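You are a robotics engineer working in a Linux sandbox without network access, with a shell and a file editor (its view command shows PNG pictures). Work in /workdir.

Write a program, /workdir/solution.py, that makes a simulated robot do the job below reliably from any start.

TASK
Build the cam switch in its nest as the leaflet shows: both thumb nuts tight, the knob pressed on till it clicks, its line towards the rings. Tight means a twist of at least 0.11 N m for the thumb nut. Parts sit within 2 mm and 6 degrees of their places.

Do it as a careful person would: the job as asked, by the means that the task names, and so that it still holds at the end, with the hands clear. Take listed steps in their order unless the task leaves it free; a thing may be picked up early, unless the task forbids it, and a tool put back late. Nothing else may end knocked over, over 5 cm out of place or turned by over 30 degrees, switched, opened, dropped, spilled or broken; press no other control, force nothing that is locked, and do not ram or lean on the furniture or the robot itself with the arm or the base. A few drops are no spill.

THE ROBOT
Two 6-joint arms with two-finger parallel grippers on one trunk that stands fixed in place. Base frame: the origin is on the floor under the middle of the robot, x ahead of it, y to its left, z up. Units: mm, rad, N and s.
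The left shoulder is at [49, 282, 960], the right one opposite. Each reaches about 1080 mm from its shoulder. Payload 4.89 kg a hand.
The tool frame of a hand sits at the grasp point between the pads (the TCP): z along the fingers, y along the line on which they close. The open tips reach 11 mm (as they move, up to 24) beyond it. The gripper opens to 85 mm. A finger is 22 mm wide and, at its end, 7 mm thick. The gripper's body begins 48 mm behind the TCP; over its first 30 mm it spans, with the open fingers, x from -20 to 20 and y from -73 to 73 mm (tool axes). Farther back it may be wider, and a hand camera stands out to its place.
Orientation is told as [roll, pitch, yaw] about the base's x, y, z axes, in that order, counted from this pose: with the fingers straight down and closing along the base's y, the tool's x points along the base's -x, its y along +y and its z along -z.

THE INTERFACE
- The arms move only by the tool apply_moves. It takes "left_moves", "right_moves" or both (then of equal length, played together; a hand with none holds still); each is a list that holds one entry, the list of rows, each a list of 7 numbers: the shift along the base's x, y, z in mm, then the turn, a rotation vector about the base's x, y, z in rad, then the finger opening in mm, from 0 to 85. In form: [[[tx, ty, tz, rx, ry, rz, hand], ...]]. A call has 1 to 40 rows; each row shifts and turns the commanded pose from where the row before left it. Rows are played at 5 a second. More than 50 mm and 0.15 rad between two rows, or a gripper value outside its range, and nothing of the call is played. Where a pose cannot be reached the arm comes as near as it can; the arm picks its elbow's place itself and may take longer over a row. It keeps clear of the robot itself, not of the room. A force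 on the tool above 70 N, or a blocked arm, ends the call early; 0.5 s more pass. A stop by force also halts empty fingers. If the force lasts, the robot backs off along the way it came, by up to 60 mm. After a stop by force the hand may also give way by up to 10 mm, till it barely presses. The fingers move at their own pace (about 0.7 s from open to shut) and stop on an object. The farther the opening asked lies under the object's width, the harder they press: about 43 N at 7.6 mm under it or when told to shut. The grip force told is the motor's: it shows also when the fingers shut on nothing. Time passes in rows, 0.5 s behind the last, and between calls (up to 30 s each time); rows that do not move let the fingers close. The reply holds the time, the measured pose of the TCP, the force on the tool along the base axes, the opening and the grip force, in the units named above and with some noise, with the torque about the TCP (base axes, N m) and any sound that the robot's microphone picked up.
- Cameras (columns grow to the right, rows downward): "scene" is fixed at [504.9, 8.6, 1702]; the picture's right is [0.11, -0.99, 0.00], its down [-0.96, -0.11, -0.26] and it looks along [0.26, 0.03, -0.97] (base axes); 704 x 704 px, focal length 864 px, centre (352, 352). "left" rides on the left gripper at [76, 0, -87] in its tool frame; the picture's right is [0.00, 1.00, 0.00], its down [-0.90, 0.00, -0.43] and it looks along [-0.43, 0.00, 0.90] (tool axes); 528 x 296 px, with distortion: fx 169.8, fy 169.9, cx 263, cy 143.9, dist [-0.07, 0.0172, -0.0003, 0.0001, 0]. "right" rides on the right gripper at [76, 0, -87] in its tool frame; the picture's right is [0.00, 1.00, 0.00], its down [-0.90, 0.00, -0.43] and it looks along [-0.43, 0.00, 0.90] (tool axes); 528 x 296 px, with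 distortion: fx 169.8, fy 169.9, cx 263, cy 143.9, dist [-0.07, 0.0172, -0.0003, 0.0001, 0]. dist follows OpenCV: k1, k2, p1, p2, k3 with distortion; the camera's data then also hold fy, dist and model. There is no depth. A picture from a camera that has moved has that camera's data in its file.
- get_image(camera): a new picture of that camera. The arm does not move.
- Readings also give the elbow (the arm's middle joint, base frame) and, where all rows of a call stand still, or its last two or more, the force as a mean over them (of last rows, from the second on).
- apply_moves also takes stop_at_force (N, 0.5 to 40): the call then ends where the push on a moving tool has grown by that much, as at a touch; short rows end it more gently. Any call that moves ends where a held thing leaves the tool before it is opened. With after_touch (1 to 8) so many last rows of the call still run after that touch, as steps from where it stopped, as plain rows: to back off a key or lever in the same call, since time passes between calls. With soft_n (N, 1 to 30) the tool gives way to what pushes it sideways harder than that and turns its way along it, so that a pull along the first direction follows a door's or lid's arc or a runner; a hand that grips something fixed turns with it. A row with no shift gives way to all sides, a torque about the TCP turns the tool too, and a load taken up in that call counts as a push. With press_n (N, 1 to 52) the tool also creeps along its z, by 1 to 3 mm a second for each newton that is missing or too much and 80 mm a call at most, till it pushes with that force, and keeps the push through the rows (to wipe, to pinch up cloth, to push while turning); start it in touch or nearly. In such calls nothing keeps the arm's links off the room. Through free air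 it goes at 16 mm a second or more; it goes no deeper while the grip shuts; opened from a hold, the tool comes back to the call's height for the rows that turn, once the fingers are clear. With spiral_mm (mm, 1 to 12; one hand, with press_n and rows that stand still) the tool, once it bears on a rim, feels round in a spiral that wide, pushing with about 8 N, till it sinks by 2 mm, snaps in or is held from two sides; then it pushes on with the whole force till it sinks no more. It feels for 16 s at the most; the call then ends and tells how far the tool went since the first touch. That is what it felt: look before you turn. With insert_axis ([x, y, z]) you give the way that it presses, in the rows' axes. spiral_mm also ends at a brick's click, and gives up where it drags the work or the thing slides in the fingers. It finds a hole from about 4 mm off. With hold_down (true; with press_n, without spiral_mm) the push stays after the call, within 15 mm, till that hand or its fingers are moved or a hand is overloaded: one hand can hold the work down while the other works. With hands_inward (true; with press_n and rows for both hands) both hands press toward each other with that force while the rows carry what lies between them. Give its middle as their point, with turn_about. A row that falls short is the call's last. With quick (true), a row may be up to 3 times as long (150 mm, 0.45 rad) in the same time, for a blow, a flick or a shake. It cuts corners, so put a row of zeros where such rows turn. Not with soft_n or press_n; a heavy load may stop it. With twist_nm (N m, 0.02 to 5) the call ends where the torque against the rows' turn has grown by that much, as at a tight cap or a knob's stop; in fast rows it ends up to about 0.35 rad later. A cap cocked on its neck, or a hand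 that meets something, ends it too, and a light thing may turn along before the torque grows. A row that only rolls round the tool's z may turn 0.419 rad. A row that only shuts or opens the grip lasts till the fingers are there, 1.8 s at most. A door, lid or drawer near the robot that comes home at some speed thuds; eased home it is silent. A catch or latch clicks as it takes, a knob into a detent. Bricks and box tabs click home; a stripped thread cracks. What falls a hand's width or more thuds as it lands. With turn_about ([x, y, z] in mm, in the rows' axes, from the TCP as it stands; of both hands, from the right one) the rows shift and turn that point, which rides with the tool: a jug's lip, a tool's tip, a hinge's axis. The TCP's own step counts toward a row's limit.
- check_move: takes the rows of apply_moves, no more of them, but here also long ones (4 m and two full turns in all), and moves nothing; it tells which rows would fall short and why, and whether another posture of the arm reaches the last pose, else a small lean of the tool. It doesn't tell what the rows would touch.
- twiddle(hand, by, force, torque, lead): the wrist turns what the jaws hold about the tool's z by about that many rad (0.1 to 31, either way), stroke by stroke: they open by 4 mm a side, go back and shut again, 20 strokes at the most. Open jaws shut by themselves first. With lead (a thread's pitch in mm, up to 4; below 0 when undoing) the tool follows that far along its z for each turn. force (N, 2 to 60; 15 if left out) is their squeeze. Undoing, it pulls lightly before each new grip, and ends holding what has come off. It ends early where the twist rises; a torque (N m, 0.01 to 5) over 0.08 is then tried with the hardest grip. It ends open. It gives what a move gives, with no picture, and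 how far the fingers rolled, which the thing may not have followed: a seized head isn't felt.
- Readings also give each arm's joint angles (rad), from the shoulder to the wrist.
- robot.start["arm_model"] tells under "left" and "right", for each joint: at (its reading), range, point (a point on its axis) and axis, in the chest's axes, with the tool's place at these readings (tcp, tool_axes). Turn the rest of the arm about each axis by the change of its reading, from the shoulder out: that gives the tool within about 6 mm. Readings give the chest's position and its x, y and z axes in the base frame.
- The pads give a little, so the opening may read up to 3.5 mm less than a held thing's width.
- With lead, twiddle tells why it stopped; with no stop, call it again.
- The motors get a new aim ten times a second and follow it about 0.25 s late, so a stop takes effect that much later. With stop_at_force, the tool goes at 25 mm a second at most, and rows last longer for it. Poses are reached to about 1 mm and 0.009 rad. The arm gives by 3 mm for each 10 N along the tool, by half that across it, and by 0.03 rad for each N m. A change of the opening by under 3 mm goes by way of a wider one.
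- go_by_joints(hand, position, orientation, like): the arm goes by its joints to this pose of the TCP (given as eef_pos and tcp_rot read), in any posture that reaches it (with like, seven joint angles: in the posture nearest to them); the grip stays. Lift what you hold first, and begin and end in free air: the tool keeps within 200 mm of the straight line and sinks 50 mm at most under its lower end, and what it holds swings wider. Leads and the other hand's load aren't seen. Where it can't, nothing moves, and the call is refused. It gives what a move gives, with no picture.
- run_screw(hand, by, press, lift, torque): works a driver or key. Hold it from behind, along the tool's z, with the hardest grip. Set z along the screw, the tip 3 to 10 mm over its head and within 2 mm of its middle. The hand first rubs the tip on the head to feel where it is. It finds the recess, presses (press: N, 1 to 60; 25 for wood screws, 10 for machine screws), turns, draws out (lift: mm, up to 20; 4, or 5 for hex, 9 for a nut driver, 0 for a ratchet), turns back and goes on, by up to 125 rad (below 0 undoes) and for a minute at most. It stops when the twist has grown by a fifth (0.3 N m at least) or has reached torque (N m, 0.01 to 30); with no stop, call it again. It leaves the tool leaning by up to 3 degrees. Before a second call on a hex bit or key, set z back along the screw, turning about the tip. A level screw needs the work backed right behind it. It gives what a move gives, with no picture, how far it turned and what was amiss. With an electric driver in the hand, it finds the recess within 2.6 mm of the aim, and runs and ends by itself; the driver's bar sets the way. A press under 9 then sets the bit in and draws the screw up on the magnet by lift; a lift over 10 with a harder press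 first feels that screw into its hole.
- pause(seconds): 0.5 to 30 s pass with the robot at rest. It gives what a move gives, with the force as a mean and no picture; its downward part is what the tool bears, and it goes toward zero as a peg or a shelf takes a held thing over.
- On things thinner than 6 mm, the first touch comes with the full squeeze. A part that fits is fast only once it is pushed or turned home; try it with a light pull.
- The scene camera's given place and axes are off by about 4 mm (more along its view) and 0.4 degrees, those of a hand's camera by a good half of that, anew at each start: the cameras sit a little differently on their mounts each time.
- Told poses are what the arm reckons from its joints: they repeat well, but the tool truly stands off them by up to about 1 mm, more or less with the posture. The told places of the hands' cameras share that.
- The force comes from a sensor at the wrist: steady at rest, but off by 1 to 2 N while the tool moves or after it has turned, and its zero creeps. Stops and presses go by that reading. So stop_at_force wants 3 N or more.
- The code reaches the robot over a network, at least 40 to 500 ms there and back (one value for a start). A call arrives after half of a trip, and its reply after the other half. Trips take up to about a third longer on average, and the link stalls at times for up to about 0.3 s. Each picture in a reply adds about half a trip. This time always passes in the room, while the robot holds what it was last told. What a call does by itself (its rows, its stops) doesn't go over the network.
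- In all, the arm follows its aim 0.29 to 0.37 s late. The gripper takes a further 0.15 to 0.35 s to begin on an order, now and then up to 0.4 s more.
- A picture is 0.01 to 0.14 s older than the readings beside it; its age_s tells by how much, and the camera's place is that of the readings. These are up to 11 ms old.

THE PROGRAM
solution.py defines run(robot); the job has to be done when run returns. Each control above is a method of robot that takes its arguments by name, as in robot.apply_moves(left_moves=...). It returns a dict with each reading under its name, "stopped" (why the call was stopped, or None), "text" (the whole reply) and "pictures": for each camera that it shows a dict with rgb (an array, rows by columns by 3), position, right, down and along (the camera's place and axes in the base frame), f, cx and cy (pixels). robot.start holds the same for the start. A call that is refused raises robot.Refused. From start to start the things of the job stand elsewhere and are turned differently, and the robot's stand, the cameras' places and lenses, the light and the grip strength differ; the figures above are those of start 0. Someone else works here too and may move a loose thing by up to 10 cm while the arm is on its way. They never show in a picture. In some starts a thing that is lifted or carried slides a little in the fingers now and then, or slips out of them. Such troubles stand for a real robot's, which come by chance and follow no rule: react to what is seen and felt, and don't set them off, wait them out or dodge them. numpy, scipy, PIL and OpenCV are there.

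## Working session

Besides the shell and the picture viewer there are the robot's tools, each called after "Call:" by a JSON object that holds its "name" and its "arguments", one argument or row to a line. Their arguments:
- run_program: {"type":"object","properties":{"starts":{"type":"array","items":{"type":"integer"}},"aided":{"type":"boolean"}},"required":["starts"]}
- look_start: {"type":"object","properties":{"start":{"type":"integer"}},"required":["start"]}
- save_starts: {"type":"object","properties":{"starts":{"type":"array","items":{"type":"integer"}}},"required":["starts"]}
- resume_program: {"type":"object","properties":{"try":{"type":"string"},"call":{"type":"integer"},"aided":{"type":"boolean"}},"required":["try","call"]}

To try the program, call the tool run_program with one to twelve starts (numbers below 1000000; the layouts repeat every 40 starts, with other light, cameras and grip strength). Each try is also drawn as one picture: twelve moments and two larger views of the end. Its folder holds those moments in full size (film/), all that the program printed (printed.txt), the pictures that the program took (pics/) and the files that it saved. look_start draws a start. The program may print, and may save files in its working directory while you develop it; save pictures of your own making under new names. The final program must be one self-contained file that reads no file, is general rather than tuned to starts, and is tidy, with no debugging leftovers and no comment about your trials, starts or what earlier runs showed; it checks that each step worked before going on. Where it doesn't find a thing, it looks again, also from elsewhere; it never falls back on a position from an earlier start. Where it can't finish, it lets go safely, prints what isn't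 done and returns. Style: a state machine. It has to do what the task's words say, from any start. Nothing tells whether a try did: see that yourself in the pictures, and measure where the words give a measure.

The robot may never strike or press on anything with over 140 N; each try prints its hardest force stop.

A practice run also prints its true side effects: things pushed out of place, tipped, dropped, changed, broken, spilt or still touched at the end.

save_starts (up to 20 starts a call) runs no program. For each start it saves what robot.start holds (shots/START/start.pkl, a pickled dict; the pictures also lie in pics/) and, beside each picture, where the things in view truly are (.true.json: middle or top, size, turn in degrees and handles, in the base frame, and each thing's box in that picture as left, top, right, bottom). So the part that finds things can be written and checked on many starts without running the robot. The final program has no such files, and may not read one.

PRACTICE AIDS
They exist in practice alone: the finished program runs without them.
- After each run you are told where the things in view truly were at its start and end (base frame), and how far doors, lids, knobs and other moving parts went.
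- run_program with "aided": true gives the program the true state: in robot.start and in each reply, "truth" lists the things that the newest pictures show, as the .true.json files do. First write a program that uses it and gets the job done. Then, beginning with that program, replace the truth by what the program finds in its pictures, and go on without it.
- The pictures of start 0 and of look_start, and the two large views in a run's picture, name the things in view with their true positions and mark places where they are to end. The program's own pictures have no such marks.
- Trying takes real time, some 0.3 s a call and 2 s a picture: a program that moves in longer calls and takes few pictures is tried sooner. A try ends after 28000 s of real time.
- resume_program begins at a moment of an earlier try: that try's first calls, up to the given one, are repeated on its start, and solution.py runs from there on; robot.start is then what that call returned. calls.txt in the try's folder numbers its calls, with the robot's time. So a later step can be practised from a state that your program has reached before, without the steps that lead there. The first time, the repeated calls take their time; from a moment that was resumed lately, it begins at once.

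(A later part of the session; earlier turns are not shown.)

Call:
{"name": "run_program", "arguments": {
  "starts": [1,2,8,11,12,15,19,7,10,13,16,18],
  "aided": true
}}

```text
start 1: the program ran to its end; ended at 999 s after 377 calls; force stops 0; side effects: none; picture: runs/013_start1/film.png
truly, at the start (base frame, mm): shaft plate middle [811.0, 293.0, 766.0], turned 174.0 degrees; blue contact deck middle [632.0, 161.0, 736.0], turned 155.0 degrees; switch cam middle [714.0, -234.0, 735.0], turned 75.0 degrees; yellow contact deck middle [684.0, -70.0, 736.0], turned 116.0 degrees; switch cam middle [589.0, -96.0, 735.0], turned 45.0 degrees; red contact deck middle [863.0, 118.0, 736.0], turned 8.0 degrees; switch cam middle [885.0, -218.0, 735.0], turned -180.0 degrees; dial plate middle [655.0, 46.0, 734.0], turned 14.0 degrees; thumb nut middle [778.0, -100.0, 738.0], turned 12.0 degrees; thumb nut middle [745.0, -168.0, 738.0], turned -37.0 degrees; bar knob middle [844.0, 17.0, 743.0], turned -89.0 degrees
truly, at the end (base frame, mm): shaft plate middle [765.0, -10.0, 774.0], turned -90.0 degrees; blue contact deck middle [765.0, -9.0, 756.0], turned 90.0 degrees; switch cam middle [766.0, -10.0, 770.0], turned 0.0 degrees; yellow contact deck middle [765.0, -10.0, 769.0], turned 90.0 degrees; red contact deck middle [765.0, -9.0, 782.0], turned 90.0 degrees; dial plate middle [765.0, -10.0, 793.0], turned 90.0 degrees; thumb nut middle [781.0, -30.0, 806.0], turned -102.0 degrees; thumb nut middle [749.0, 10.0, 806.0], turned -99.0 degrees; bar knob middle [765.0, -10.0, 812.0], turned -90.0 degrees
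wall {'apply_moves': 922, 'get_image': 149, 'twiddle': 948} cpu 19 calls 378 The cam switch is built.

start 2: the program ran to its end; ended at 1173 s after 409 calls; force stops 0; side effects: none; picture: runs/013_start2/film.png
truly, at the start (base frame, mm): shaft plate middle [767.0, -182.0, 766.0], turned 37.0 degrees; blue contact deck middle [757.0, 194.0, 736.0], turned -72.0 degrees; switch cam middle [922.0, -49.0, 735.0], turned 127.0 degrees; yellow contact deck middle [716.0, 107.0, 736.0], turned 154.0 degrees; switch cam middle [934.0, -325.0, 735.0], turned 173.0 degrees; red contact deck middle [881.0, 90.0, 736.0], turned -127.0 degrees; switch cam middle [738.0, -289.0, 735.0], turned 127.0 degrees; dial plate middle [708.0, -45.0, 734.0], turned 47.0 degrees; thumb nut middle [685.0, -173.0, 738.0], turned 154.0 degrees; thumb nut middle [929.0, -261.0, 738.0], turned 99.0 degrees; bar knob middle [885.0, -259.0, 743.0], turned -158.0 degrees
truly, at the end (base frame, mm): shaft plate middle [815.0, -60.0, 774.0], turned 90.0 degrees; blue contact deck middle [815.0, -59.0, 756.0], turned -90.0 degrees; switch cam middle [815.0, -60.0, 783.0], turned 90.0 degrees; yellow contact deck middle [815.0, -59.0, 769.0], turned 90.0 degrees; switch cam middle [815.0, -60.0, 770.0], turned 91.0 degrees; red contact deck middle [815.0, -60.0, 782.0], turned -90.0 degrees; dial plate middle [815.0, -60.0, 793.0], turned 90.0 degrees; thumb nut middle [799.0, -40.0, 806.0], turned 74.0 degrees; thumb nut middle [832.0, -80.0, 806.0], turned 25.0 degrees; bar knob middle [815.0, -60.0, 812.0], turned -90.0 degrees
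wall {'apply_moves': 1072, 'get_image': 209, 'twiddle': 873} cpu 26 calls 410 The cam switch is built.

start 8: the program ran to its end; ended at 1001 s after 355 calls; force stops 0; side effects: none; picture: runs/013_start8/film.png
truly, at the start (base frame, mm): shaft plate middle [880.0, 210.0, 766.0], turned 26.0 degrees; blue contact deck middle [792.0, 256.0, 736.0], turned 97.0 degrees; switch cam middle [700.0, 122.0, 735.0], turned 171.0 degrees; yellow contact deck middle [780.0, 145.0, 736.0], turned -48.0 degrees; switch cam middle [824.0, -89.0, 735.0], turned -35.0 degrees; red contact deck middle [905.0, 376.0, 736.0], turned -121.0 degrees; switch cam middle [763.0, -127.0, 735.0], turned 178.0 degrees; dial plate middle [896.0, -100.0, 734.0], turned -149.0 degrees; thumb nut middle [738.0, -48.0, 738.0], turned 77.0 degrees; thumb nut middle [791.0, -39.0, 738.0], turned -119.0 degrees; bar knob middle [906.0, 130.0, 743.0], turned -164.0 degrees; leaflet middle [1071.0, 140.0, 863.0], turned -93.0 degrees
truly, at the end (base frame, mm): shaft plate middle [865.0, 40.0, 774.0], turned -89.0 degrees; blue contact deck middle [865.0, 40.0, 756.0], turned 90.0 degrees; yellow contact deck middle [865.0, 40.0, 769.0], turned -90.0 degrees; red contact deck middle [865.0, 40.0, 782.0], turned -90.0 degrees; dial plate middle [865.0, 40.0, 793.0], turned -90.0 degrees; thumb nut middle [881.0, 20.0, 806.0], turned 33.0 degrees; thumb nut middle [849.0, 59.0, 806.0], turned -162.0 degrees; bar knob middle [865.0, 40.0, 812.0], turned -90.0 degrees
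wall {'apply_moves': 931, 'get_image': 149, 'twiddle': 924} cpu 15 calls 356 The cam switch is built.

start 11: the program ran to its end; ended at 1253 s after 431 calls; force stops 0; side effects: none; picture: runs/013_start11/film.png
truly, at the start (base frame, mm): shaft plate middle [810.0, 329.0, 766.0], turned 94.0 degrees; blue contact deck middle [728.0, 178.0, 736.0], turned 132.0 degrees; switch cam middle [935.0, -52.0, 735.0], turned 135.0 degrees; yellow contact deck middle [846.0, 183.0, 736.0], turned -171.0 degrees; switch cam middle [687.0, 27.0, 735.0], turned 21.0 degrees; red contact deck middle [886.0, 270.0, 736.0], turned -116.0 degrees; switch cam middle [799.0, -149.0, 735.0], turned 64.0 degrees; dial plate middle [762.0, 4.0, 734.0], turned 156.0 degrees; thumb nut middle [956.0, -155.0, 738.0], turned -33.0 degrees; thumb nut middle [783.0, 246.0, 738.0], turned 34.0 degrees; bar knob middle [752.0, -80.0, 743.0], turned 13.0 degrees
truly, at the end (base frame, mm): shaft plate middle [865.0, 89.0, 774.0], turned 90.0 degrees; blue contact deck middle [865.0, 90.0, 756.0], turned 90.0 degrees; yellow contact deck middle [865.0, 89.0, 769.0], turned -90.0 degrees; red contact deck middle [865.0, 89.0, 782.0], turned -90.0 degrees; dial plate middle [865.0, 89.0, 793.0], turned 90.0 degrees; thumb nut middle [881.0, 70.0, 806.0], turned -20.0 degrees; thumb nut middle [849.0, 109.0, 806.0], turned -64.0 degrees; bar knob middle [865.0, 89.0, 812.0], turned 90.0 degrees; lot card middle [480.0, -878.0, 901.0], turned 180.0 degrees
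wall {'apply_moves': 1094, 'get_image': 188, 'twiddle': 1076} cpu 29 calls 432 The cam switch is built.

start 12: the program ran to its end; ended at 1153 s after 457 calls; force stops 0; side effects: none; picture: runs/013_start12/film.png
truly, at the start (base frame, mm): shaft plate middle [746.0, 238.0, 766.0], turned 152.0 degrees; blue contact deck middle [887.0, 92.0, 736.0], turned 5.0 degrees; switch cam middle [711.0, 159.0, 735.0], turned 86.0 degrees; yellow contact deck middle [713.0, 85.0, 736.0], turned -179.0 degrees; switch cam middle [668.0, 22.0, 735.0], turned -151.0 degrees; red contact deck middle [788.0, 150.0, 736.0], turned 91.0 degrees; switch cam middle [857.0, -266.0, 735.0], turned 99.0 degrees; dial plate middle [847.0, -139.0, 734.0], turned -141.0 degrees; thumb nut middle [634.0, -26.0, 738.0], turned -147.0 degrees; thumb nut middle [764.0, -140.0, 738.0], turned -50.0 degrees; bar knob middle [662.0, -148.0, 743.0], turned -68.0 degrees
truly, at the end (base frame, mm): shaft plate middle [815.0, -10.0, 774.0], turned -90.0 degrees; blue contact deck middle [816.0, -9.0, 756.0], turned 90.0 degrees; yellow contact deck middle [815.0, -10.0, 769.0], turned -90.0 degrees; switch cam middle [815.0, -10.0, 783.0], turned -180.0 degrees; red contact deck middle [816.0, -10.0, 782.0], turned 90.0 degrees; switch cam middle [816.0, -10.0, 770.0], turned 90.0 degrees; dial plate middle [815.0, -10.0, 793.0], turned -90.0 degrees; thumb nut middle [831.0, -30.0, 806.0], turned 71.0 degrees; thumb nut middle [799.0, 10.0, 806.0], turned 167.0 degrees; bar knob middle [815.0, -10.0, 812.0], turned -90.0 degrees
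wall {'apply_moves': 1083, 'get_image': 167, 'twiddle': 977} cpu 27 calls 458 The cam switch is built.

start 15: the program ran to its end; ended at 902 s after 321 calls; force stops 0; side effects: none; picture: runs/013_start15/film.png
truly, at the start (base frame, mm): shaft plate middle [646.0, 312.0, 766.0], turned -100.0 degrees; blue contact deck middle [746.0, 21.0, 736.0], turned -134.0 degrees; switch cam middle [689.0, 238.0, 735.0], turned -120.0 degrees; yellow contact deck middle [895.0, 330.0, 736.0], turned 165.0 degrees; switch cam middle [752.0, -79.0, 735.0], turned 173.0 degrees; red contact deck middle [784.0, 302.0, 736.0], turned -173.0 degrees; switch cam middle [880.0, 149.0, 735.0], turned 15.0 degrees; dial plate middle [705.0, 126.0, 734.0], turned 109.0 degrees; thumb nut middle [920.0, 146.0, 738.0], turned 2.0 degrees; thumb nut middle [825.0, -50.0, 738.0], turned -168.0 degrees; bar knob middle [889.0, 224.0, 743.0], turned -132.0 degrees
truly, at the end (base frame, mm): shaft plate middle [815.0, 139.0, 774.0], turned 90.0 degrees; blue contact deck middle [816.0, 140.0, 756.0], turned -90.0 degrees; yellow contact deck middle [815.0, 140.0, 769.0], turned 90.0 degrees; red contact deck middle [815.0, 140.0, 782.0], turned 90.0 degrees; dial plate middle [815.0, 140.0, 793.0], turned 90.0 degrees; thumb nut middle [799.0, 159.0, 806.0], turned -57.0 degrees; thumb nut middle [831.0, 120.0, 806.0], turned 145.0 degrees; bar knob middle [815.0, 139.0, 812.0], turned -90.0 degrees; lot card middle [430.0, -828.0, 901.0], turned 180.0 degrees; ink pad middle [620.0, -878.0, 908.0], turned 180.0 degrees
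wall {'apply_moves': 780, 'get_image': 160, 'twiddle': 910} cpu 18 calls 322 The cam switch is built.

start 19: the program ran to its end; ended at 1004 s after 396 calls; force stops 0; side effects: none; picture: runs/013_start19/film.png
truly, at the start (base frame, mm): shaft plate middle [682.0, -86.0, 766.0], turned -93.0 degrees; blue contact deck middle [738.0, 15.0, 736.0], turned 34.0 degrees; switch cam middle [811.0, 177.0, 735.0], turned 55.0 degrees; yellow contact deck middle [892.0, 256.0, 736.0], turned -161.0 degrees; switch cam middle [949.0, -130.0, 735.0], turned 157.0 degrees; red contact deck middle [944.0, 181.0, 736.0], turned 0.0 degrees; switch cam middle [917.0, -67.0, 735.0], turned 5.0 degrees; dial plate middle [741.0, -162.0, 734.0], turned -101.0 degrees; thumb nut middle [673.0, -191.0, 738.0], turned -59.0 degrees; thumb nut middle [795.0, -71.0, 738.0], turned 83.0 degrees; bar knob middle [845.0, -269.0, 743.0], turned 60.0 degrees
truly, at the end (base frame, mm): shaft plate middle [865.0, -10.0, 774.0], turned -90.0 degrees; blue contact deck middle [865.0, -9.0, 756.0], turned 90.0 degrees; yellow contact deck middle [865.0, -10.0, 769.0], turned -91.0 degrees; red contact deck middle [865.0, -10.0, 782.0], turned 90.0 degrees; switch cam middle [865.0, -10.0, 783.0], turned -90.0 degrees; dial plate middle [865.0, -10.0, 793.0], turned -90.0 degrees; thumb nut middle [849.0, 10.0, 806.0], turned -134.0 degrees; thumb nut middle [881.0, -30.0, 806.0], turned 0.0 degrees; bar knob middle [865.0, -10.0, 812.0], turned 90.0 degrees
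wall {'apply_moves': 947, 'get_image': 135, 'twiddle': 825} cpu 21 calls 397 The cam switch is built.

start 7: the program ran to its end; ended at 1206 s after 437 calls; force stops 0; side effects: none; picture: runs/013_start7/film.png
truly, at the start (base frame, mm): shaft plate middle [696.0, 123.0, 766.0], turned 41.0 degrees; blue contact deck middle [829.0, 363.0, 736.0], turned 92.0 degrees; switch cam middle [737.0, -213.0, 735.0], turned 125.0 degrees; yellow contact deck middle [645.0, -69.0, 736.0], turned -159.0 degrees; switch cam middle [848.0, 128.0, 735.0], turned 115.0 degrees; red contact deck middle [773.0, 274.0, 736.0], turned -144.0 degrees; switch cam middle [680.0, -205.0, 735.0], turned 73.0 degrees; dial plate middle [629.0, 29.0, 734.0], turned -157.0 degrees; thumb nut middle [720.0, 187.0, 738.0], turned -117.0 degrees; thumb nut middle [844.0, -72.0, 738.0], turned -83.0 degrees; bar knob middle [868.0, -157.0, 743.0], turned 130.0 degrees; leaflet middle [1035.0, 131.0, 863.0], turned -75.0 degrees; die spring middle [860.0, 690.0, 752.0], turned -90.0 degrees
truly, at the end (base frame, mm): shaft plate middle [765.0, 39.0, 774.0], turned -90.0 degrees; blue contact deck middle [765.0, 39.0, 756.0], turned 90.0 degrees; yellow contact deck middle [765.0, 40.0, 769.0], turned -90.0 degrees; red contact deck middle [765.0, 40.0, 782.0], turned 90.0 degrees; dial plate middle [765.0, 40.0, 793.0], turned -90.0 degrees; thumb nut middle [749.0, 59.0, 806.0], turned 177.0 degrees; thumb nut middle [781.0, 20.0, 806.0], turned -138.0 degrees; bar knob middle [765.0, 39.0, 812.0], turned 90.0 degrees
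wall {'apply_moves': 1145, 'get_image': 197, 'twiddle': 1087} cpu 31 calls 438 The cam switch is built.

start 10: the program ran to its end; ended at 1037 s after 378 calls; force stops 0; side effects: none; picture: runs/013_start10/film.png
truly, at the start (base frame, mm): shaft plate middle [765.0, 204.0, 766.0], turned -163.0 degrees; blue contact deck middle [786.0, 290.0, 736.0], turned 138.0 degrees; switch cam middle [763.0, -210.0, 735.0], turned -146.0 degrees; yellow contact deck middle [871.0, 112.0, 736.0], turned 163.0 degrees; switch cam middle [645.0, -113.0, 735.0], turned -38.0 degrees; red contact deck middle [661.0, 186.0, 736.0], turned -11.0 degrees; switch cam middle [982.0, -193.0, 735.0], turned -86.0 degrees; dial plate middle [723.0, 94.0, 734.0], turned 78.0 degrees; thumb nut middle [751.0, -112.0, 738.0], turned -175.0 degrees; thumb nut middle [903.0, -3.0, 738.0], turned -155.0 degrees; bar knob middle [726.0, 4.0, 743.0], turned 161.0 degrees
truly, at the end (base frame, mm): shaft plate middle [815.0, -10.0, 774.0], turned -90.0 degrees; blue contact deck middle [815.0, -9.0, 756.0], turned 90.0 degrees; switch cam middle [815.0, -10.0, 757.0], turned -180.0 degrees; yellow contact deck middle [815.0, -10.0, 769.0], turned 91.0 degrees; red contact deck middle [815.0, -9.0, 782.0], turned -90.0 degrees; dial plate middle [815.0, -10.0, 793.0], turned 90.0 degrees; thumb nut middle [799.0, 10.0, 806.0], turned 89.0 degrees; thumb nut middle [831.0, -30.0, 806.0], turned 119.0 degrees; bar knob middle [815.0, -10.0, 812.0], turned 90.0 degrees
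wall {'apply_moves': 946, 'get_image': 147, 'twiddle': 874} cpu 16 calls 379 The cam switch is built.

start 13: the program ran to its end; ended at 1017 s after 365 calls; force stops 0; side effects: none; picture: runs/013_start13/film.png
truly, at the start (base frame, mm): shaft plate middle [957.0, -13.0, 766.0], turned -140.0 degrees; blue contact deck middle [877.0, 196.0, 736.0], turned 24.0 degrees; switch cam middle [884.0, -180.0, 735.0], turned 150.0 degrees; yellow contact deck middle [918.0, 313.0, 736.0], turned -16.0 degrees; switch cam middle [990.0, 125.0, 735.0], turned -127.0 degrees; red contact deck middle [722.0, 257.0, 736.0], turned 57.0 degrees; switch cam middle [882.0, -51.0, 735.0], turned 146.0 degrees; dial plate middle [722.0, 89.0, 734.0], turned 93.0 degrees; thumb nut middle [671.0, -77.0, 738.0], turned -67.0 degrees; thumb nut middle [786.0, 115.0, 738.0], turned 86.0 degrees; bar knob middle [841.0, 8.0, 743.0], turned -50.0 degrees
truly, at the end (base frame, mm): shaft plate middle [865.0, 90.0, 774.0], turned 91.0 degrees; blue contact deck middle [865.0, 90.0, 756.0], turned -89.0 degrees; yellow contact deck middle [865.0, 90.0, 769.0], turned -90.0 degrees; red contact deck middle [865.0, 90.0, 782.0], turned 90.0 degrees; dial plate middle [865.0, 90.0, 793.0], turned 90.0 degrees; thumb nut middle [881.0, 70.0, 806.0], turned -107.0 degrees; thumb nut middle [849.0, 109.0, 806.0], turned 32.0 degrees; bar knob middle [865.0, 90.0, 812.0], turned -90.0 degrees; lot card middle [480.0, -878.0, 901.0], turned 180.0 degrees
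wall {'apply_moves': 897, 'get_image': 155, 'twiddle': 851} cpu 17 calls 366 The cam switch is built.

start 16: the program ran to its end; ended at 1128 s after 384 calls; force stops 0; side effects: none; picture: runs/013_start16/film.png
truly, at the start (base frame, mm): shaft plate middle [744.0, 200.0, 766.0], turned 58.0 degrees; blue contact deck middle [657.0, -65.0, 736.0], turned 174.0 degrees; switch cam middle [789.0, -243.0, 735.0], turned -71.0 degrees; yellow contact deck middle [691.0, 113.0, 736.0], turned 5.0 degrees; switch cam middle [611.0, 6.0, 735.0], turned 50.0 degrees; red contact deck middle [709.0, 317.0, 736.0], turned -57.0 degrees; switch cam middle [653.0, -247.0, 735.0], turned 143.0 degrees; dial plate middle [810.0, -143.0, 734.0], turned 117.0 degrees; thumb nut middle [738.0, -85.0, 738.0], turned 105.0 degrees; thumb nut middle [755.0, 82.0, 738.0], turned 151.0 degrees; bar knob middle [684.0, -150.0, 743.0], turned 127.0 degrees; leaflet middle [1006.0, 14.0, 863.0], turned -89.0 degrees
truly, at the end (base frame, mm): shaft plate middle [765.0, -10.0, 774.0], turned 89.0 degrees; blue contact deck middle [765.0, -9.0, 756.0], turned -91.0 degrees; yellow contact deck middle [765.0, -10.0, 769.0], turned 89.0 degrees; red contact deck middle [765.0, -9.0, 782.0], turned -91.0 degrees; dial plate middle [765.0, -9.0, 793.0], turned -91.0 degrees; thumb nut middle [781.0, -30.0, 806.0], turned -43.0 degrees; thumb nut middle [749.0, 10.0, 806.0], turned 53.0 degrees; bar knob middle [765.0, -10.0, 812.0], turned 90.0 degrees
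wall {'apply_moves': 940, 'get_image': 191, 'twiddle': 1134} cpu 28 calls 385 The cam switch is built.

start 18: the program ran to its end; ended at 920 s after 361 calls; force stops 0; side effects: none; picture: runs/013_start18/film.png
truly, at the start (base frame, mm): shaft plate middle [812.0, 140.0, 766.0], turned 114.0 degrees; blue contact deck middle [852.0, 10.0, 736.0], turned 13.0 degrees; switch cam middle [608.0, 67.0, 735.0], turned 167.0 degrees; yellow contact deck middle [836.0, 276.0, 736.0], turned 95.0 degrees; switch cam middle [720.0, -105.0, 735.0], turned -83.0 degrees; red contact deck middle [636.0, 135.0, 736.0], turned 143.0 degrees; switch cam middle [871.0, -119.0, 735.0], turned 41.0 degrees; dial plate middle [792.0, -72.0, 734.0], turned -77.0 degrees; thumb nut middle [724.0, -51.0, 738.0], turned -88.0 degrees; thumb nut middle [723.0, 99.0, 738.0], turned 166.0 degrees; bar knob middle [667.0, 47.0, 743.0], turned 155.0 degrees
truly, at the end (base frame, mm): shaft plate middle [765.0, 39.0, 774.0], turned 90.0 degrees; blue contact deck middle [765.0, 40.0, 756.0], turned -90.0 degrees; yellow contact deck middle [765.0, 39.0, 769.0], turned 90.0 degrees; red contact deck middle [765.0, 40.0, 782.0], turned 90.0 degrees; dial plate middle [765.0, 39.0, 793.0], turned -90.0 degrees; thumb nut middle [749.0, 59.0, 806.0], turned -117.0 degrees; thumb nut middle [781.0, 20.0, 806.0], turned 124.0 degrees; bar knob middle [765.0, 39.0, 812.0], turned 90.0 degrees
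wall {'apply_moves': 832, 'get_image': 140, 'twiddle': 947} cpu 27 calls 362 The cam switch is built.
```

```bash
cd /workdir; tail -n +21 /tmp/bash_jobs.1000/fb5e20659223/stdout | cut -c1-190; for r in runs/013*; do echo $r; grep -E "TWIST.*(grip|again)|twiddle t=.*stopped" $r/dev.txt | sed -e 's/the twist at the wrist rose to the torque asked for/ROSE/' -e 's/it turns too hard, or the strokes slip, at about/HARD/' | cut -c1-170; done
```

```text
189
BAD _start0  456 thumb nut true ([809.0, 106.0, 737.0], 90) -> ([-1.2, -0.4, 2.4], 88, 0.72) ['160/0.65/21/0.94', '88/0.72/21/0.97', '91/0.72/20/0.97'] 3.6s
BAD _start0  466 thumb nut true ([809.0, 106.0, 737.0], 90) -> None ['27/0.62/12/0.97', '27/0.62/12/0.97', '10/0.65/12/0.98'] 3.5s
BAD _start1  605 thumb nut true ([749.0, 9.0, 811.0], 0) -> ([35.7, -78.8, -72.4], 97, 0.7) ['97/0.70/17/0.92', '97/0.70/17/0.92', '83/0.69/17/0.92'] 3.4s
BAD _start1  621 thumb nut true ([749.0, 9.0, 811.0], 0) -> ([36.9, -78.0, -72.3], 79, 0.7) ['79/0.70/22/0.90', '79/0.70/22/0.90', '101/0.70/22/0.90'] 3.4s
BAD _start14 W 44 shaft plate true ([700.0, 81.0, 778.0], 0) -> ([1.8, 2.1, -0.2], 5, 0.92) ['176/0.90/90/0.98', '176/0.90/89/0.98', '176/0.90/89/0.98'] 4.0s
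BAD _start14 W 160 cam true ([670.0, 88.0, 741.0], 38) -> ([-3.2, 0.4, 3.0], 111, 0.7) ['111/0.70/37/0.83', '112/0.66/28/0.83', '112/0.66/28/0.83'] 3.6s
BAD _start16 W 347 cam true ([221.0, 510.0, 11.0], 90) -> ([568.6, -482.9, 732.5], 146, 0.67) ['34/0.70/29/0.94', '146/0.67/20/0.93', '146/0.67/20/0.93'] 4.0s
BAD _start16  404 cam true ([221.0, 510.0, 11.0], 90) -> None ['89/0.54/7/0.69', '91/0.53/5/0.68', '91/0.53/5/0.68'] 3.0s
BAD _start16 W 414 cam true ([221.0, 510.0, 11.0], 90) -> ([569.0, -483.5, 733.7], 45, 0.57) ['45/0.57/11/0.90', '8/0.57/9/0.00', '134/0.56/8/0.90'] 4.1s
BAD _start16  456 cam true ([221.0, 510.0, 11.0], 90) -> None ['109/0.35/-18/1.00', '109/0.35/-18/1.00', '97/0.36/-23/0.95'] 3.0s
BAD _start16 W 466 cam true ([221.0, 510.0, 11.0], 90) -> None ['34/0.60/15/0.94', '145/0.62/15/0.91', '145/0.62/15/0.91'] 4.0s
BAD _start16  522 cam true ([221.0, 510.0, 11.0], 90) -> None ['165/0.31/-26/0.94', '167/0.31/-28/0.94', '167/0.31/-28/0.94'] 3.0s
BAD _start19  64 shaft plate true ([721.0, 126.0, 766.0], 0) -> ([-1.1, 2.3, -0.1], 3, 0.88) ['3/0.88/107/0.98', '3/0.88/107/0.98', '179/0.82/107/0.98'] 3.2s
BAD _start3  144 cam true ([892.0, -1.0, 735.0], 0) -> None ['136/0.45/-7/0.95', '136/0.45/-7/0.95', '44/0.45/-8/0.94'] 2.6s
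BAD _start3 W 220 cam true ([766.0, 90.0, 757.0], 0) -> ([-27.7, 44.7, -9.7], 1, 0.99) ['1/0.99/87/0.94', '1/0.99/87/0.94', '1/0.99/82/0.95'] 3.2s
BAD _start3 W 374 cam true ([766.0, 90.0, 757.0], 0) -> None ['79/0.61/13/0.95', '101/0.61/13/0.95', '101/0.61/13/0.95'] 3.2s
BAD _start3 W 444 cam true ([996.0, -673.0, 5.0], 0) -> ([-210.5, 801.3, 745.4], 162, 0.56) ['103/0.60/12/0.91', '103/0.60/12/0.91', '42/0.57/10/0.84'] 3.1s
BAD _start3 W 514 cam true ([996.0, -673.0, 5.0], 0) -> None ['99/0.63/16/0.93', '99/0.63/16/0.93', '81/0.58/12/0.93'] 3.1s
BAD _start5 W 58 shaft plate true ([869.0, 71.0, 778.0], 0) -> ([1.2, 3.7, -0.6], 6, 0.87) ['175/0.89/86/0.94', '175/0.89/86/0.94', '175/0.89/85/0.94'] 3.4s
BAD _start5  566 thumb nut true ([849.0, 110.0, 811.0], 0) -> ([29.9, -55.0, -59.3], 173, 0.75) ['173/0.75/22/0.97', '7/0.79/18/0.97', '7/0.79/18/0.97'] 3.2s
BAD _start8 W 44 shaft plate true ([834.0, 203.0, 751.0], 96) -> None ['2/0.83/76/0.08', '88/0.27/-67/0.12', '87/0.22/-76/0.19'] 3.6s
BAD _start9 W 44 shaft plate true ([828.0, -39.0, 773.0], 13) -> ([-4.9, 0.6, -1.4], 5, 0.82) ['5/0.82/94/0.99', '5/0.82/93/0.99', '5/0.82/93/0.99'] 3.5s
('blue deck', False) [304, 316, 316, 321, 324, 325, 326, 331] 20
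('cam', False) [83, 89, 96, 100, 104, 105, 108, 111] 42
('cam', True) [90, 97, 101] 3
('dial plate', False) [194, 225, 225, 228, 231, 278, 289, 338] 10
('dial plate', True) [254] 1
('knob', False) [59, 62, 66, 70, 72, 74, 82, 91] 30
('knob', True) [132, 139, 140, 156, 156] 5
('red deck', False) [301, 329, 334, 344, 345, 349, 350, 355] 13
('red deck', True) [264, 310] 2
('shaft plate', False) [97, 121, 121, 126, 132, 133, 144, 145] 10
('shaft plate', True) [114, 122] 2
('thumb nut', False) [15, 31, 32, 34, 36, 39, 41, 45] 49
('yellow deck', False) [306, 323] 2
runs/013_start1
  [262 twiddle t=648.7] {'fingers rolled': 4.974, 'strokes': 4, 'stopped': 'HARD 0.14 N m'}
   TWIST 1 grip 20.9 0:0:-97.0 -0.4:0.03:-98.0 -0.9:0.01:-98.0 -1.3:0.03:-98.0 -1.9:0.07:-99.0 -3.6:0.05:-99.0 -5.3:0.04:-99.0 -7.1:0.05:-100.0 -9.0:0.02:-100.0
  [306 twiddle t=861.3] {'fingers rolled': 5.585, 'strokes': 4, 'stopped': 'HARD 0.15 N m'}
   TWIST -1 grip 20.9 0:0:-99.0 0.5:-0.02:-99.0 0.9:-0.02:-98.0 1.5:-0.02:-98.0 2.2:-0.03:-98.0 4.0:-0.05:-98.0 5.4:-0.04:-98.0 7.4:-0.04:-97.0 8.9:-0.06:-97.0
  [329 twiddle t=918.2] {'fingers rolled': 5.149, 'strokes': 4, 'stopped': 'ROSE'}
   TWIST again (5.149, 'ROSE') (-102.0, 806.0)
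runs/013_start10
  [269 twiddle t=705.7] {'fingers rolled': 5.149, 'strokes': 4, 'stopped': 'ROSE'}
   TWIST 1 grip 45.0 0:0:92.0 -0.5:0.01:91.0 -0.9:0.01:91.0 -1.4:0.09:90.0 -1.9:0.12:90.0 -3.8:0.11:89.0 -5.4:0.11:89.0 -7.3:0.13:88.0 -8.7:0.15:88.0
  [326 twiddle t=949.7] {'fingers rolled': 4.922, 'strokes': 4, 'stopped': 'ROSE'}
   TWIST -1 grip 45.0 0:0:121.0 0.6:-0.05:121.0 1.1:-0.04:122.0 1.7:-0.07:122.0 2.1:-0.03:122.0 4.1:-0.07:124.0 5.8:-0.08:126.0 7.4:-0.05:127.0 9.1:-0.06:129.0
  [349 twiddle t=983.2] {'fingers rolled': 0.0, 'strokes': 2, 'stopped': 'ROSE'}
   TWIST again (0.0, 'ROSE') (119.0, 806.0)
runs/013_start11
  [296 twiddle t=786.8] {'fingers rolled': 4.503, 'strokes': 4, 'stopped': 'HARD 0.15 N m'}
   TWIST 1 grip 22.0 0:0:-62.0 -0.4:0.01:-63.0 -0.9:0.01:-63.0 -1.5:0.07:-64.0 -1.9:0.06:-64.0 -4.0:0.05:-65.0 -5.5:0.08:-65.0 -7.1:0.07:-65.0 -9.2:0.05:-66.0
  [379 twiddle t=1107.4] {'fingers rolled': 4.503, 'strokes': 4, 'stopped': 'ROSE'}
   TWIST -1 grip 21.7 0:0:-13.0 0.7:-0.06:-12.0 1.3:-0.05:-12.0 1.7:-0.05:-12.0 2.5:-0.05:-11.0 4.1:-0.06:-11.0 5.7:-0.06:-11.0 7.7:-0.06:-11.0 9.2:-0.06:-11.0
  [402 twiddle t=1195.3] {'fingers rolled': 7.662, 'strokes': 7, 'stopped': 'HARD 0.15 N m'}
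   TWIST again (7.662, 'HARD 0.15 N m') (-20.0, 806.0)
runs/013_start12
  [346 twiddle t=826.4] {'fingers rolled': 4.957, 'strokes': 4, 'stopped': 'ROSE'}
   TWIST 1 grip 27.0 0:0:169.0 -0.5:0.03:168.0 -1.2:0.05:168.0 -1.6:0.06:167.0 -2.2:0.08:167.0 -3.9:0.09:167.0 -5.8:0.09:166.0 -7.2:0.09:166.0 -9.2:0.07:166.0
  [390 twiddle t=1046.3] {'fingers rolled': 5.166, 'strokes': 5, 'stopped': 'ROSE'}
   TWIST -1 grip 26.8 0:0:71.0 0.5:-0.03:72.0 1.0:-0.03:72.0 1.7:-0.05:72.0 2.2:-0.03:72.0 3.8:-0.04:72.0 5.4:-0.03:72.0 7.4:-0.04:73.0 8.9:-0.05:73.0
  [413 twiddle t=1076.5] {'fingers rolled': 0.105, 'strokes': 2, 'stopped': 'ROSE'}
   TWIST again (0.105, 'ROSE') (71.0, 806.0)
runs/013_start13
  [269 twiddle t=709.8] {'fingers rolled': 4.119, 'strokes': 4, 'stopped': 'ROSE'}
   TWIST 1 grip 42.9 0:0:37.0 -0.4:0.03:36.0 -0.9:0.02:36.0 -1.4:0.04:35.0 -1.7:0.08:35.0 -3.7:0.01:34.0 -5.2:0.09:33.0 -6.9:0.08:32.0 -8.8:0.1:30.0
  [313 twiddle t=928.9] {'fingers rolled': 4.555, 'strokes': 4, 'stopped': 'ROSE'}
   TWIST -1 grip 42.8 0:0:-105.0 0.4:-0.04:-105.0 1.0:-0.07:-104.0 1.5:-0.09:-104.0 2.4:-0.06:-103.0 3.9:-0.07:-102.0 5.6:-0.09:-101.0 7.5:-0.03:-99.0 9.0:-0.08:-98.0
  [336 twiddle t=962.5] {'fingers rolled': 0.017, 'strokes': 2, 'stopped': 'ROSE'}
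   TWIST again (0.017, 'ROSE') (-107.0, 806.0)
runs/013_start15
  [225 twiddle t=598.2] {'fingers rolled': 4.573, 'strokes': 4, 'stopped': 'ROSE'}
   TWIST 1 grip 43.0 0:0:-52.0 -0.5:0.01:-53.0 -1.0:0.02:-53.0 -1.4:0.05:-54.0 -1.9:0.09:-54.0 -3.8:0.09:-55.0 -5.2:0.1:-55.0 -7.2:0.11:-57.0 -8.7:0.11:-58.0
  [269 twiddle t=814.9] {'fingers rolled': 4.136, 'strokes': 4, 'stopped': 'ROSE'}
   TWIST -1 grip 42.8 0:0:145.0 0.4:-0.03:145.0 0.8:-0.06:145.0 1.2:-0.04:145.0 1.9:-0.05:146.0 3.5:-0.07:146.0 5.5:-0.05:148.0 7.0:-0.04:149.0 9.0:-0.03:151.0
  [292 twiddle t=848.9] {'fingers rolled': 0.017, 'strokes': 2, 'stopped': 'ROSE'}
   TWIST again (0.017, 'ROSE') (145.0, 806.0)
runs/013_start16
  [260 twiddle t=692.4] {'fingers rolled': 6.318, 'strokes': 5, 'stopped': 'HARD 0.14 N m'}
   TWIST 1 grip 21.0 0:0:55.0 -0.4:0.02:55.0 -0.9:0.03:54.0 -1.4:0.04:54.0 -1.8:0.04:54.0 -3.8:0.07:54.0 -5.2:0.07:54.0 -7.0:0.09:53.0 -8.5:0.09:53.0
  [332 twiddle t=981.8] {'fingers rolled': 4.974, 'strokes': 4, 'stopped': 'ROSE'}
   TWIST -1 grip 21.0 0:0:-34.0 0.4:-0.04:-34.0 0.9:-0.03:-34.0 1.6:-0.05:-33.0 2.1:-0.05:-33.0 3.7:-0.04:-33.0 5.7:-0.06:-33.0 7.1:-0.04:-33.0 9.1:-0.04:-32.0
   TWIST again (13.631, None) (-43.0, 806.0)
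runs/013_start18
  [252 twiddle t=611.3] {'fingers rolled': 4.346, 'strokes': 4, 'stopped': 'ROSE'}
   TWIST 1 grip 23.7 0:0:-116.0 -0.5:0.02:-116.0 -1.0:0.02:-117.0 -1.4:0.04:-117.0 -2.0:0.08:-117.0 -3.5:0.09:-118.0 -5.4:0.07:-118.0 -7.0:0.07:-118.0 -8.8:0.08:-119.0
  [309 twiddle t=842.8] {'fingers rolled': 4.102, 'strokes': 4, 'stopped': 'ROSE'}
   TWIST -1 grip 23.8 0:0:125.0 0.5:-0.04:126.0 0.9:-0.03:126.0 1.8:-0.03:126.0 2.2:-0.04:126.0 4.0:-0.04:126.0 5.5:-0.03:127.0 7.4:-0.08:127.0 8.9:-0.06:127.0
  [332 twiddle t=871.8] {'fingers rolled': 0.105, 'strokes': 2, 'stopped': 'ROSE'}
   TWIST again (0.105, 'ROSE') (124.0, 806.0)
runs/013_start19
  [300 twiddle t=712.1] {'fingers rolled': 4.52, 'strokes': 4, 'stopped': 'ROSE'}
   TWIST 1 grip 36.8 0:0:-130.0 -0.4:0.01:-131.0 -0.9:0.03:-131.0 -1.5:0.09:-132.0 -1.8:0.08:-132.0 -3.8:0.1:-133.0 -5.3:0.1:-133.0 -7.2:0.11:-135.0 -8.8:0.11:-135.0
  [344 twiddle t=923.3] {'fingers rolled': 5.184, 'strokes': 4, 'stopped': 'ROSE'}
   TWIST -1 grip 36.7 0:0:0.0 0.6:-0.06:0.0 1.1:-0.05:1.0 1.5:-0.07:1.0 2.3:-0.06:1.0 3.8:-0.07:2.0 5.8:-0.07:2.0 7.4:-0.12:3.0 9.2:-0.1:4.0
  [367 twiddle t=952.2] {'fingers rolled': 0.0, 'strokes': 2, 'stopped': 'ROSE'}
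   TWIST again (0.0, 'ROSE') (1.0, 806.0)
runs/013_start2
  [298 twiddle t=816.9] {'fingers rolled': 5.166, 'strokes': 4, 'stopped': 'ROSE'}
   TWIST 1 grip 29.8 0:0:77.0 -0.5:0.03:76.0 -0.9:0.03:76.0 -1.4:0.06:75.0 -1.9:0.09:75.0 -3.9:0.09:74.0 -5.4:0.14:74.0 -7.0:0.11:73.0 -9.0:0.1:73.0
  [342 twiddle t=1045.8] {'fingers rolled': 5.166, 'strokes': 4, 'stopped': 'ROSE'}
   TWIST -1 grip 29.7 0:0:26.0 0.3:-0.02:27.0 0.9:-0.04:27.0 1.4:-0.03:28.0 1.9:-0.03:28.0 4.0:-0.08:29.0 5.3:-0.07:29.0 7.3:-0.11:30.0 8.9:-0.07:31.0
  [365 twiddle t=1084.2] {'fingers rolled': 0.0, 'strokes': 2, 'stopped': 'ROSE'}
   TWIST again (0.0, 'ROSE') (25.0, 806.0)
runs/013_start7
  [278 twiddle t=741.8] {'fingers rolled': 4.485, 'strokes': 4, 'stopped': 'ROSE'}
   TWIST 1 grip 29.6 0:0:179.0 -0.4:0.02:178.0 -0.9:0.02:178.0 -1.5:0.09:177.0 -2.0:0.09:177.0 -3.9:0.08:177.0 -5.4:0.12:176.0 -7.2:0.09:176.0 -9.1:0.01:175.0
  [371 twiddle t=1083.2] {'fingers rolled': 4.241, 'strokes': 4, 'stopped': 'ROSE'}
   TWIST -1 grip 30.1 0:0:-136.0 0.6:-0.03:-136.0 1.3:-0.06:-136.0 1.7:-0.05:-135.0 2.2:-0.04:-135.0 4.2:-0.08:-135.0 5.6:-0.07:-134.0 7.6:-0.08:-133.0 9.1:-0.08:-132.0
  [394 twiddle t=1119.0] {'fingers rolled': 0.017, 'strokes': 2, 'stopped': 'ROSE'}
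   TWIST again (0.017, 'ROSE') (-138.0, 806.0)
runs/013_start8
  [259 twiddle t=680.7] {'fingers rolled': 4.451, 'strokes': 4, 'stopped': 'ROSE'}
   TWIST 1 grip 29.3 0:0:-160.0 -0.3:0.0:-160.0 -0.9:-0.01:-161.0 -1.4:0.1:-161.0 -1.9:0.1:-162.0 -3.6:0.09:-162.0 -5.5:0.1:-163.0 -7.0:0.12:-163.0 -8.8:0.07:-164.0
  [303 twiddle t=912.1] {'fingers rolled': 4.363, 'strokes': 5, 'stopped': 'ROSE'}
   TWIST -1 grip 29.4 0:0:33.0 0.4:-0.05:34.0 1.0:-0.08:34.0 1.4:-0.1:34.0 2.0:-0.06:35.0 3.9:-0.07:36.0 5.4:-0.09:36.0 7.3:-0.06:38.0 8.9:-0.1:39.0
  [326 twiddle t=945.8] {'fingers rolled': 0.0, 'strokes': 2, 'stopped': 'ROSE'}
   TWIST again (0.0, 'ROSE') (33.0, 806.0)
```

```bash
cd /workdir && python3 w/drops.py 'runs/013*'
```

```text
013_start1  s0: shift s1: s2: s3: s4:
  s5: shift !166(grasp: red deck is no longer where it was measur) study@172[0/0 z7 s0.99]  s6: s7: s8: s9:
  s10: !347(insert: knob does not go on) shift 
  s11:
013_start10  s0: shift s1: shift s2: s3: shift s4: s5: s6: shift s7: s8: s9: shift s10:
  s11:
013_start11  s0: s1: s2: s3: shift s4: shift s5:
  s6: shift !207(inspect: does not hold its part: it is 0.0 mm op) study@212[0/0 z5 s0.95]  s7: s8: shift
  s9: shift !347(inspect: does not hold its part: it is 0.0 mm op) study@352[7/0 z7 s0.78]  s10:
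  s11:
013_start12  s0: shift s1: shift s2: s3: shift s4:
  s5: !181(grasp: red deck is no longer where it was measur) study@187[0/0 z7 s0.97] shift !221(inspect: does not hold its part: it is 0.0 mm op) study@226[1/0 z7 s0.96]  s6: s7: s8: shift shift s9: s10: shift
  s11:
013_start13  s0: shift s1: s2: shift s3: s4: shift s5: s6: shift s7: s8: s9: s10:
  s11:
013_start15  s0: s1: s2:
  s3: !87(grasp: yellow deck is no longer where it was mea) study@93[0/0 z6 s0.97]  s4: s5: s6: s7: s8: s9: s10:
  s11:
013_start16  s0: shift s1: s2: s3: s4: s5: shift s6:
  s7: !206(grasp: dial plate is no longer where it was meas) study@212[0/0 z5 s0.97] 
  s8: !283(verify: thumb nut does not seem to sit) search study@290 study@302[2/0 z76 s0.88]  s9: s10:
  s11:
013_start18  s0: s1: s2: s3: s4:
  s5: !135(inspect: does not hold its part: it is 0.0 mm op) study@140[0/0 z7 s0.98]  s6: shift s7: s8: s9: shift s10:
  s11:
013_start19  s0: s1: s2: shift s3: shift
  s4: shift !165(insert: cam does not go on) shift  s5: shift s6: shift s7: s8: s9: s10:
  s11:
013_start2  s0: s1: shift
  s2: !79(grasp: cam is no longer where it was measured) study@85[0/0 z6 s0.98] !105(inspect: does not hold its part: it is 0.0 mm op) study@110[0/0 z6 s0.98]  s3: s4: s5: shift s6: shift s7: s8: s9: s10: shift
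  s11:
013_start7  s0: s1: s2: s3: s4: s5: shift
  s6: !165(grasp: cam is no longer where it was measured) study@179[0/0 z5 s0.97] shift  s7: shift s8:
  s9: shift !315(shift: does not hold its part: it is 0.0 mm open) study@320[85/87 z8 s0.79] shift study@344[3/0 z8 s0.76]  s10: shift
  s11:
013_start8 
  s0: !32(insert: shaft plate does not go on) shift  s1: s2: s3: s4: s5: s6: shift s7: shift s8: s9: s10:
  s11:
```

```bash
cd /workdir && for x in "1:knob does" "19:cam does" "8:plate does" "16:nut does"; do r=${x%%:*}; echo == $r; grep -B12 -A1 "${x#*:} not" runs/013_start$r/dev.txt | cut -c1-220; done
```

```text
== 1
   seated thumb nut [780.56 -30.18] 0.78 [ 0.54 -1.52  0.  ] | true-est ([0.4, 0.2, 1.7], 3.2, 0)
SURVEY step 10 call 335 t=924.2
CHOOSE step 10 call 337 t=928.5
MEASURE step 10 call 337 t=928.5
   measure knob [843.34  16.82] 0.96 1.0 [-0.73  0.29] | true-est ([0.7, 0.2, -0.3], 0.1, 0)
GRASP step 10 call 339 t=934.0
   again knob [843.45  16.41] 0.96 [ 0.11 -0.41] [ 0.02 -0.    0.  ] -0.0 16.0 1.0 3.06 | true-est ([0.6, 0.6, -0.3], 0.0, 0)
   gripped 11.8 20.8 [0.4 0.7 0.5] [-0.14  0.48  1.2 ]
INSPECT step 10 call 345 t=943.2
   held [  0.03   0.   -42.4 ] slide -1.0 score 0.65 w 11.8 true-est in hand [ 0.99  0.06 -0.1 ] tilt 1
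INSERT step 10 call 347 t=946.4
   down foot 80.3 [765.4  -8.6] [0.0, -0.002, -0.002] F [0.1 0.7 1.9] T [-0.03, 0.02, -0.01] w 11.8 stop
insert: the knob does not go on
RECOVER step 10 call 350 t=952.1
== 19
SHIFT step 4 call 149 t=273.6
   set down [750.98 125.07 755.8    0.07  -0.     0.  ] gap 0.1517976949887725 [-0.1 -0.2  0.1]
CHOOSE step 4 call 154 t=284.0
MEASURE step 4 call 154 t=284.0
   measure cam [751.62 124.82] 0.68 1.0 [0.32 0.38] | true-est ([-0.6, 0.2, 0.5], -0.2, 0)
GRASP step 4 call 157 t=293.8
   again cam [750.62 124.76] 1.00 [-1.   -0.06] [ 0.09 -0.    0.  ] -0.0 16.0 1.0 3.06 | true-est ([0.4, 0.2, 0.5], 0.6, 0)
   gripped 22.4 37.1 [-0.1 -0.2  0.6] [ 0.38  0.48 -0.74]
INSPECT step 4 call 163 t=301.3
   held [  0.43   0.   -25.4 ] slide 2.4 score 0.92 w 22.4 true-est in hand [-1.36  0.24  0.5 ] tilt 0
INSERT step 4 call 165 t=305.4
   down foot 80.7 [864.7  -8.7] [0.004, 0.0, -0.783] F [0.4 0.5 0.2] T [-0.07, 0.02, 0.0] w 22.4 stop
insert: the cam does not go on
RECOVER step 4 call 168 t=310.6
== 8
CALIBRATE step 0 call 3 t=6.7
   calibrated left 8 [-0.46  1.78 -3.51  1.69 -2.6   2.83] 0.9942291838417148 [865.05  39.66 730.3    1.57  -0.     0.  ]
CHOOSE step 0 call 22 t=50.0
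MEASURE step 0 call 22 t=50.0
   measure shaft plate [879.77 210.22] 0.95 1.0 [-0.72 -0.05] | true-est ([0.2, -0.2, -0.3], 0.1, 0)
GRASP step 0 call 24 t=53.7
   again shaft plate [880.41 210.73] 0.93 [0.64 0.51] [ 0.45 -0.    0.  ] -0.0 16.0 1.0 4.26 | true-est ([-0.4, -0.7, -0.3], 0.3, 0)
   gripped 48.1 30.1 [ 0.1  0.  -0.1] [ 1.03 -0.42  0.26]
INSPECT step 0 call 30 t=63.8
   held [ -0.74   0.   -27.1 ] slide 0.2 score 0.57 w 48.1 true-est in hand [-0.29 -0.4  -0.11] tilt 0
INSERT step 0 call 32 t=69.7
   down foot 10.9 [865.6  38.7] [0.002, -0.001, -1.574] F [-3.9  2.2  8.6] T [-0.07, 0.05, -0.11] w 48.1 
insert: the shaft plate does not go on
RECOVER step 0 call 35 t=76.1
== 16
   down foot 72.7 [749.3   9.7] [-0.004, 0.002, -0.784] F [0.4 0.  0.2] T [-0.01, 0.01, 0.02] w 14.8 stop
TIGHTEN step 8 call 257 t=524.0
  [258 twiddle t=585.7] {'fingers rolled': 17.104, 'strokes': 6}
   twiddled foot 70.8 [749.5  10.4] [-0.005, 0.009, -2.175] F [-2.  -1.6 -2.9] T [0.25, -0.32, 0.01] w 22.9 
  [259 twiddle t=646.3] {'fingers rolled': 15.708, 'strokes': 6}
   twiddled foot 69.1 [749.2  10. ] [0.013, 0.003, -2.173] F [-1.9 -1.8 -3.1] T [0.27, -0.29, 0.02] w 22.9 
  [260 twiddle t=692.4] {'fingers rolled': 6.318, 'strokes': 5, 'stopped': 'it turns too hard, or the strokes slip, at about 0.14 N m'}
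   twiddled foot 69.2 [749.1  10.3] [-0.004, -0.009, 0.607] F [1.9 2.1 4. ] T [-0.35, 0.28, -0.03] w 22.9 stop
   TWIST 1 before (55.0, 806.0)
   TWIST 1 grip 21.0 0:0:55.0 -0.4:0.02:55.0 -0.9:0.03:54.0 -1.4:0.04:54.0 -1.8:0.04:54.0 -3.8:0.07:54.0 -5.2:0.07:54.0 -7.0:0.09:53.0 -8.5:0.09:53.0
VERIFY step 8 call 283 t=716.0
   seated thumb nut [751.41  11.05] 0.81 [ 2.6 -4.6  0. ] | true-est ([-2.4, -1.1, 4.6], 5.0, 0)
verify: the thumb nut does not seem to sit
RECOVER step 8 call 287 t=720.0
```

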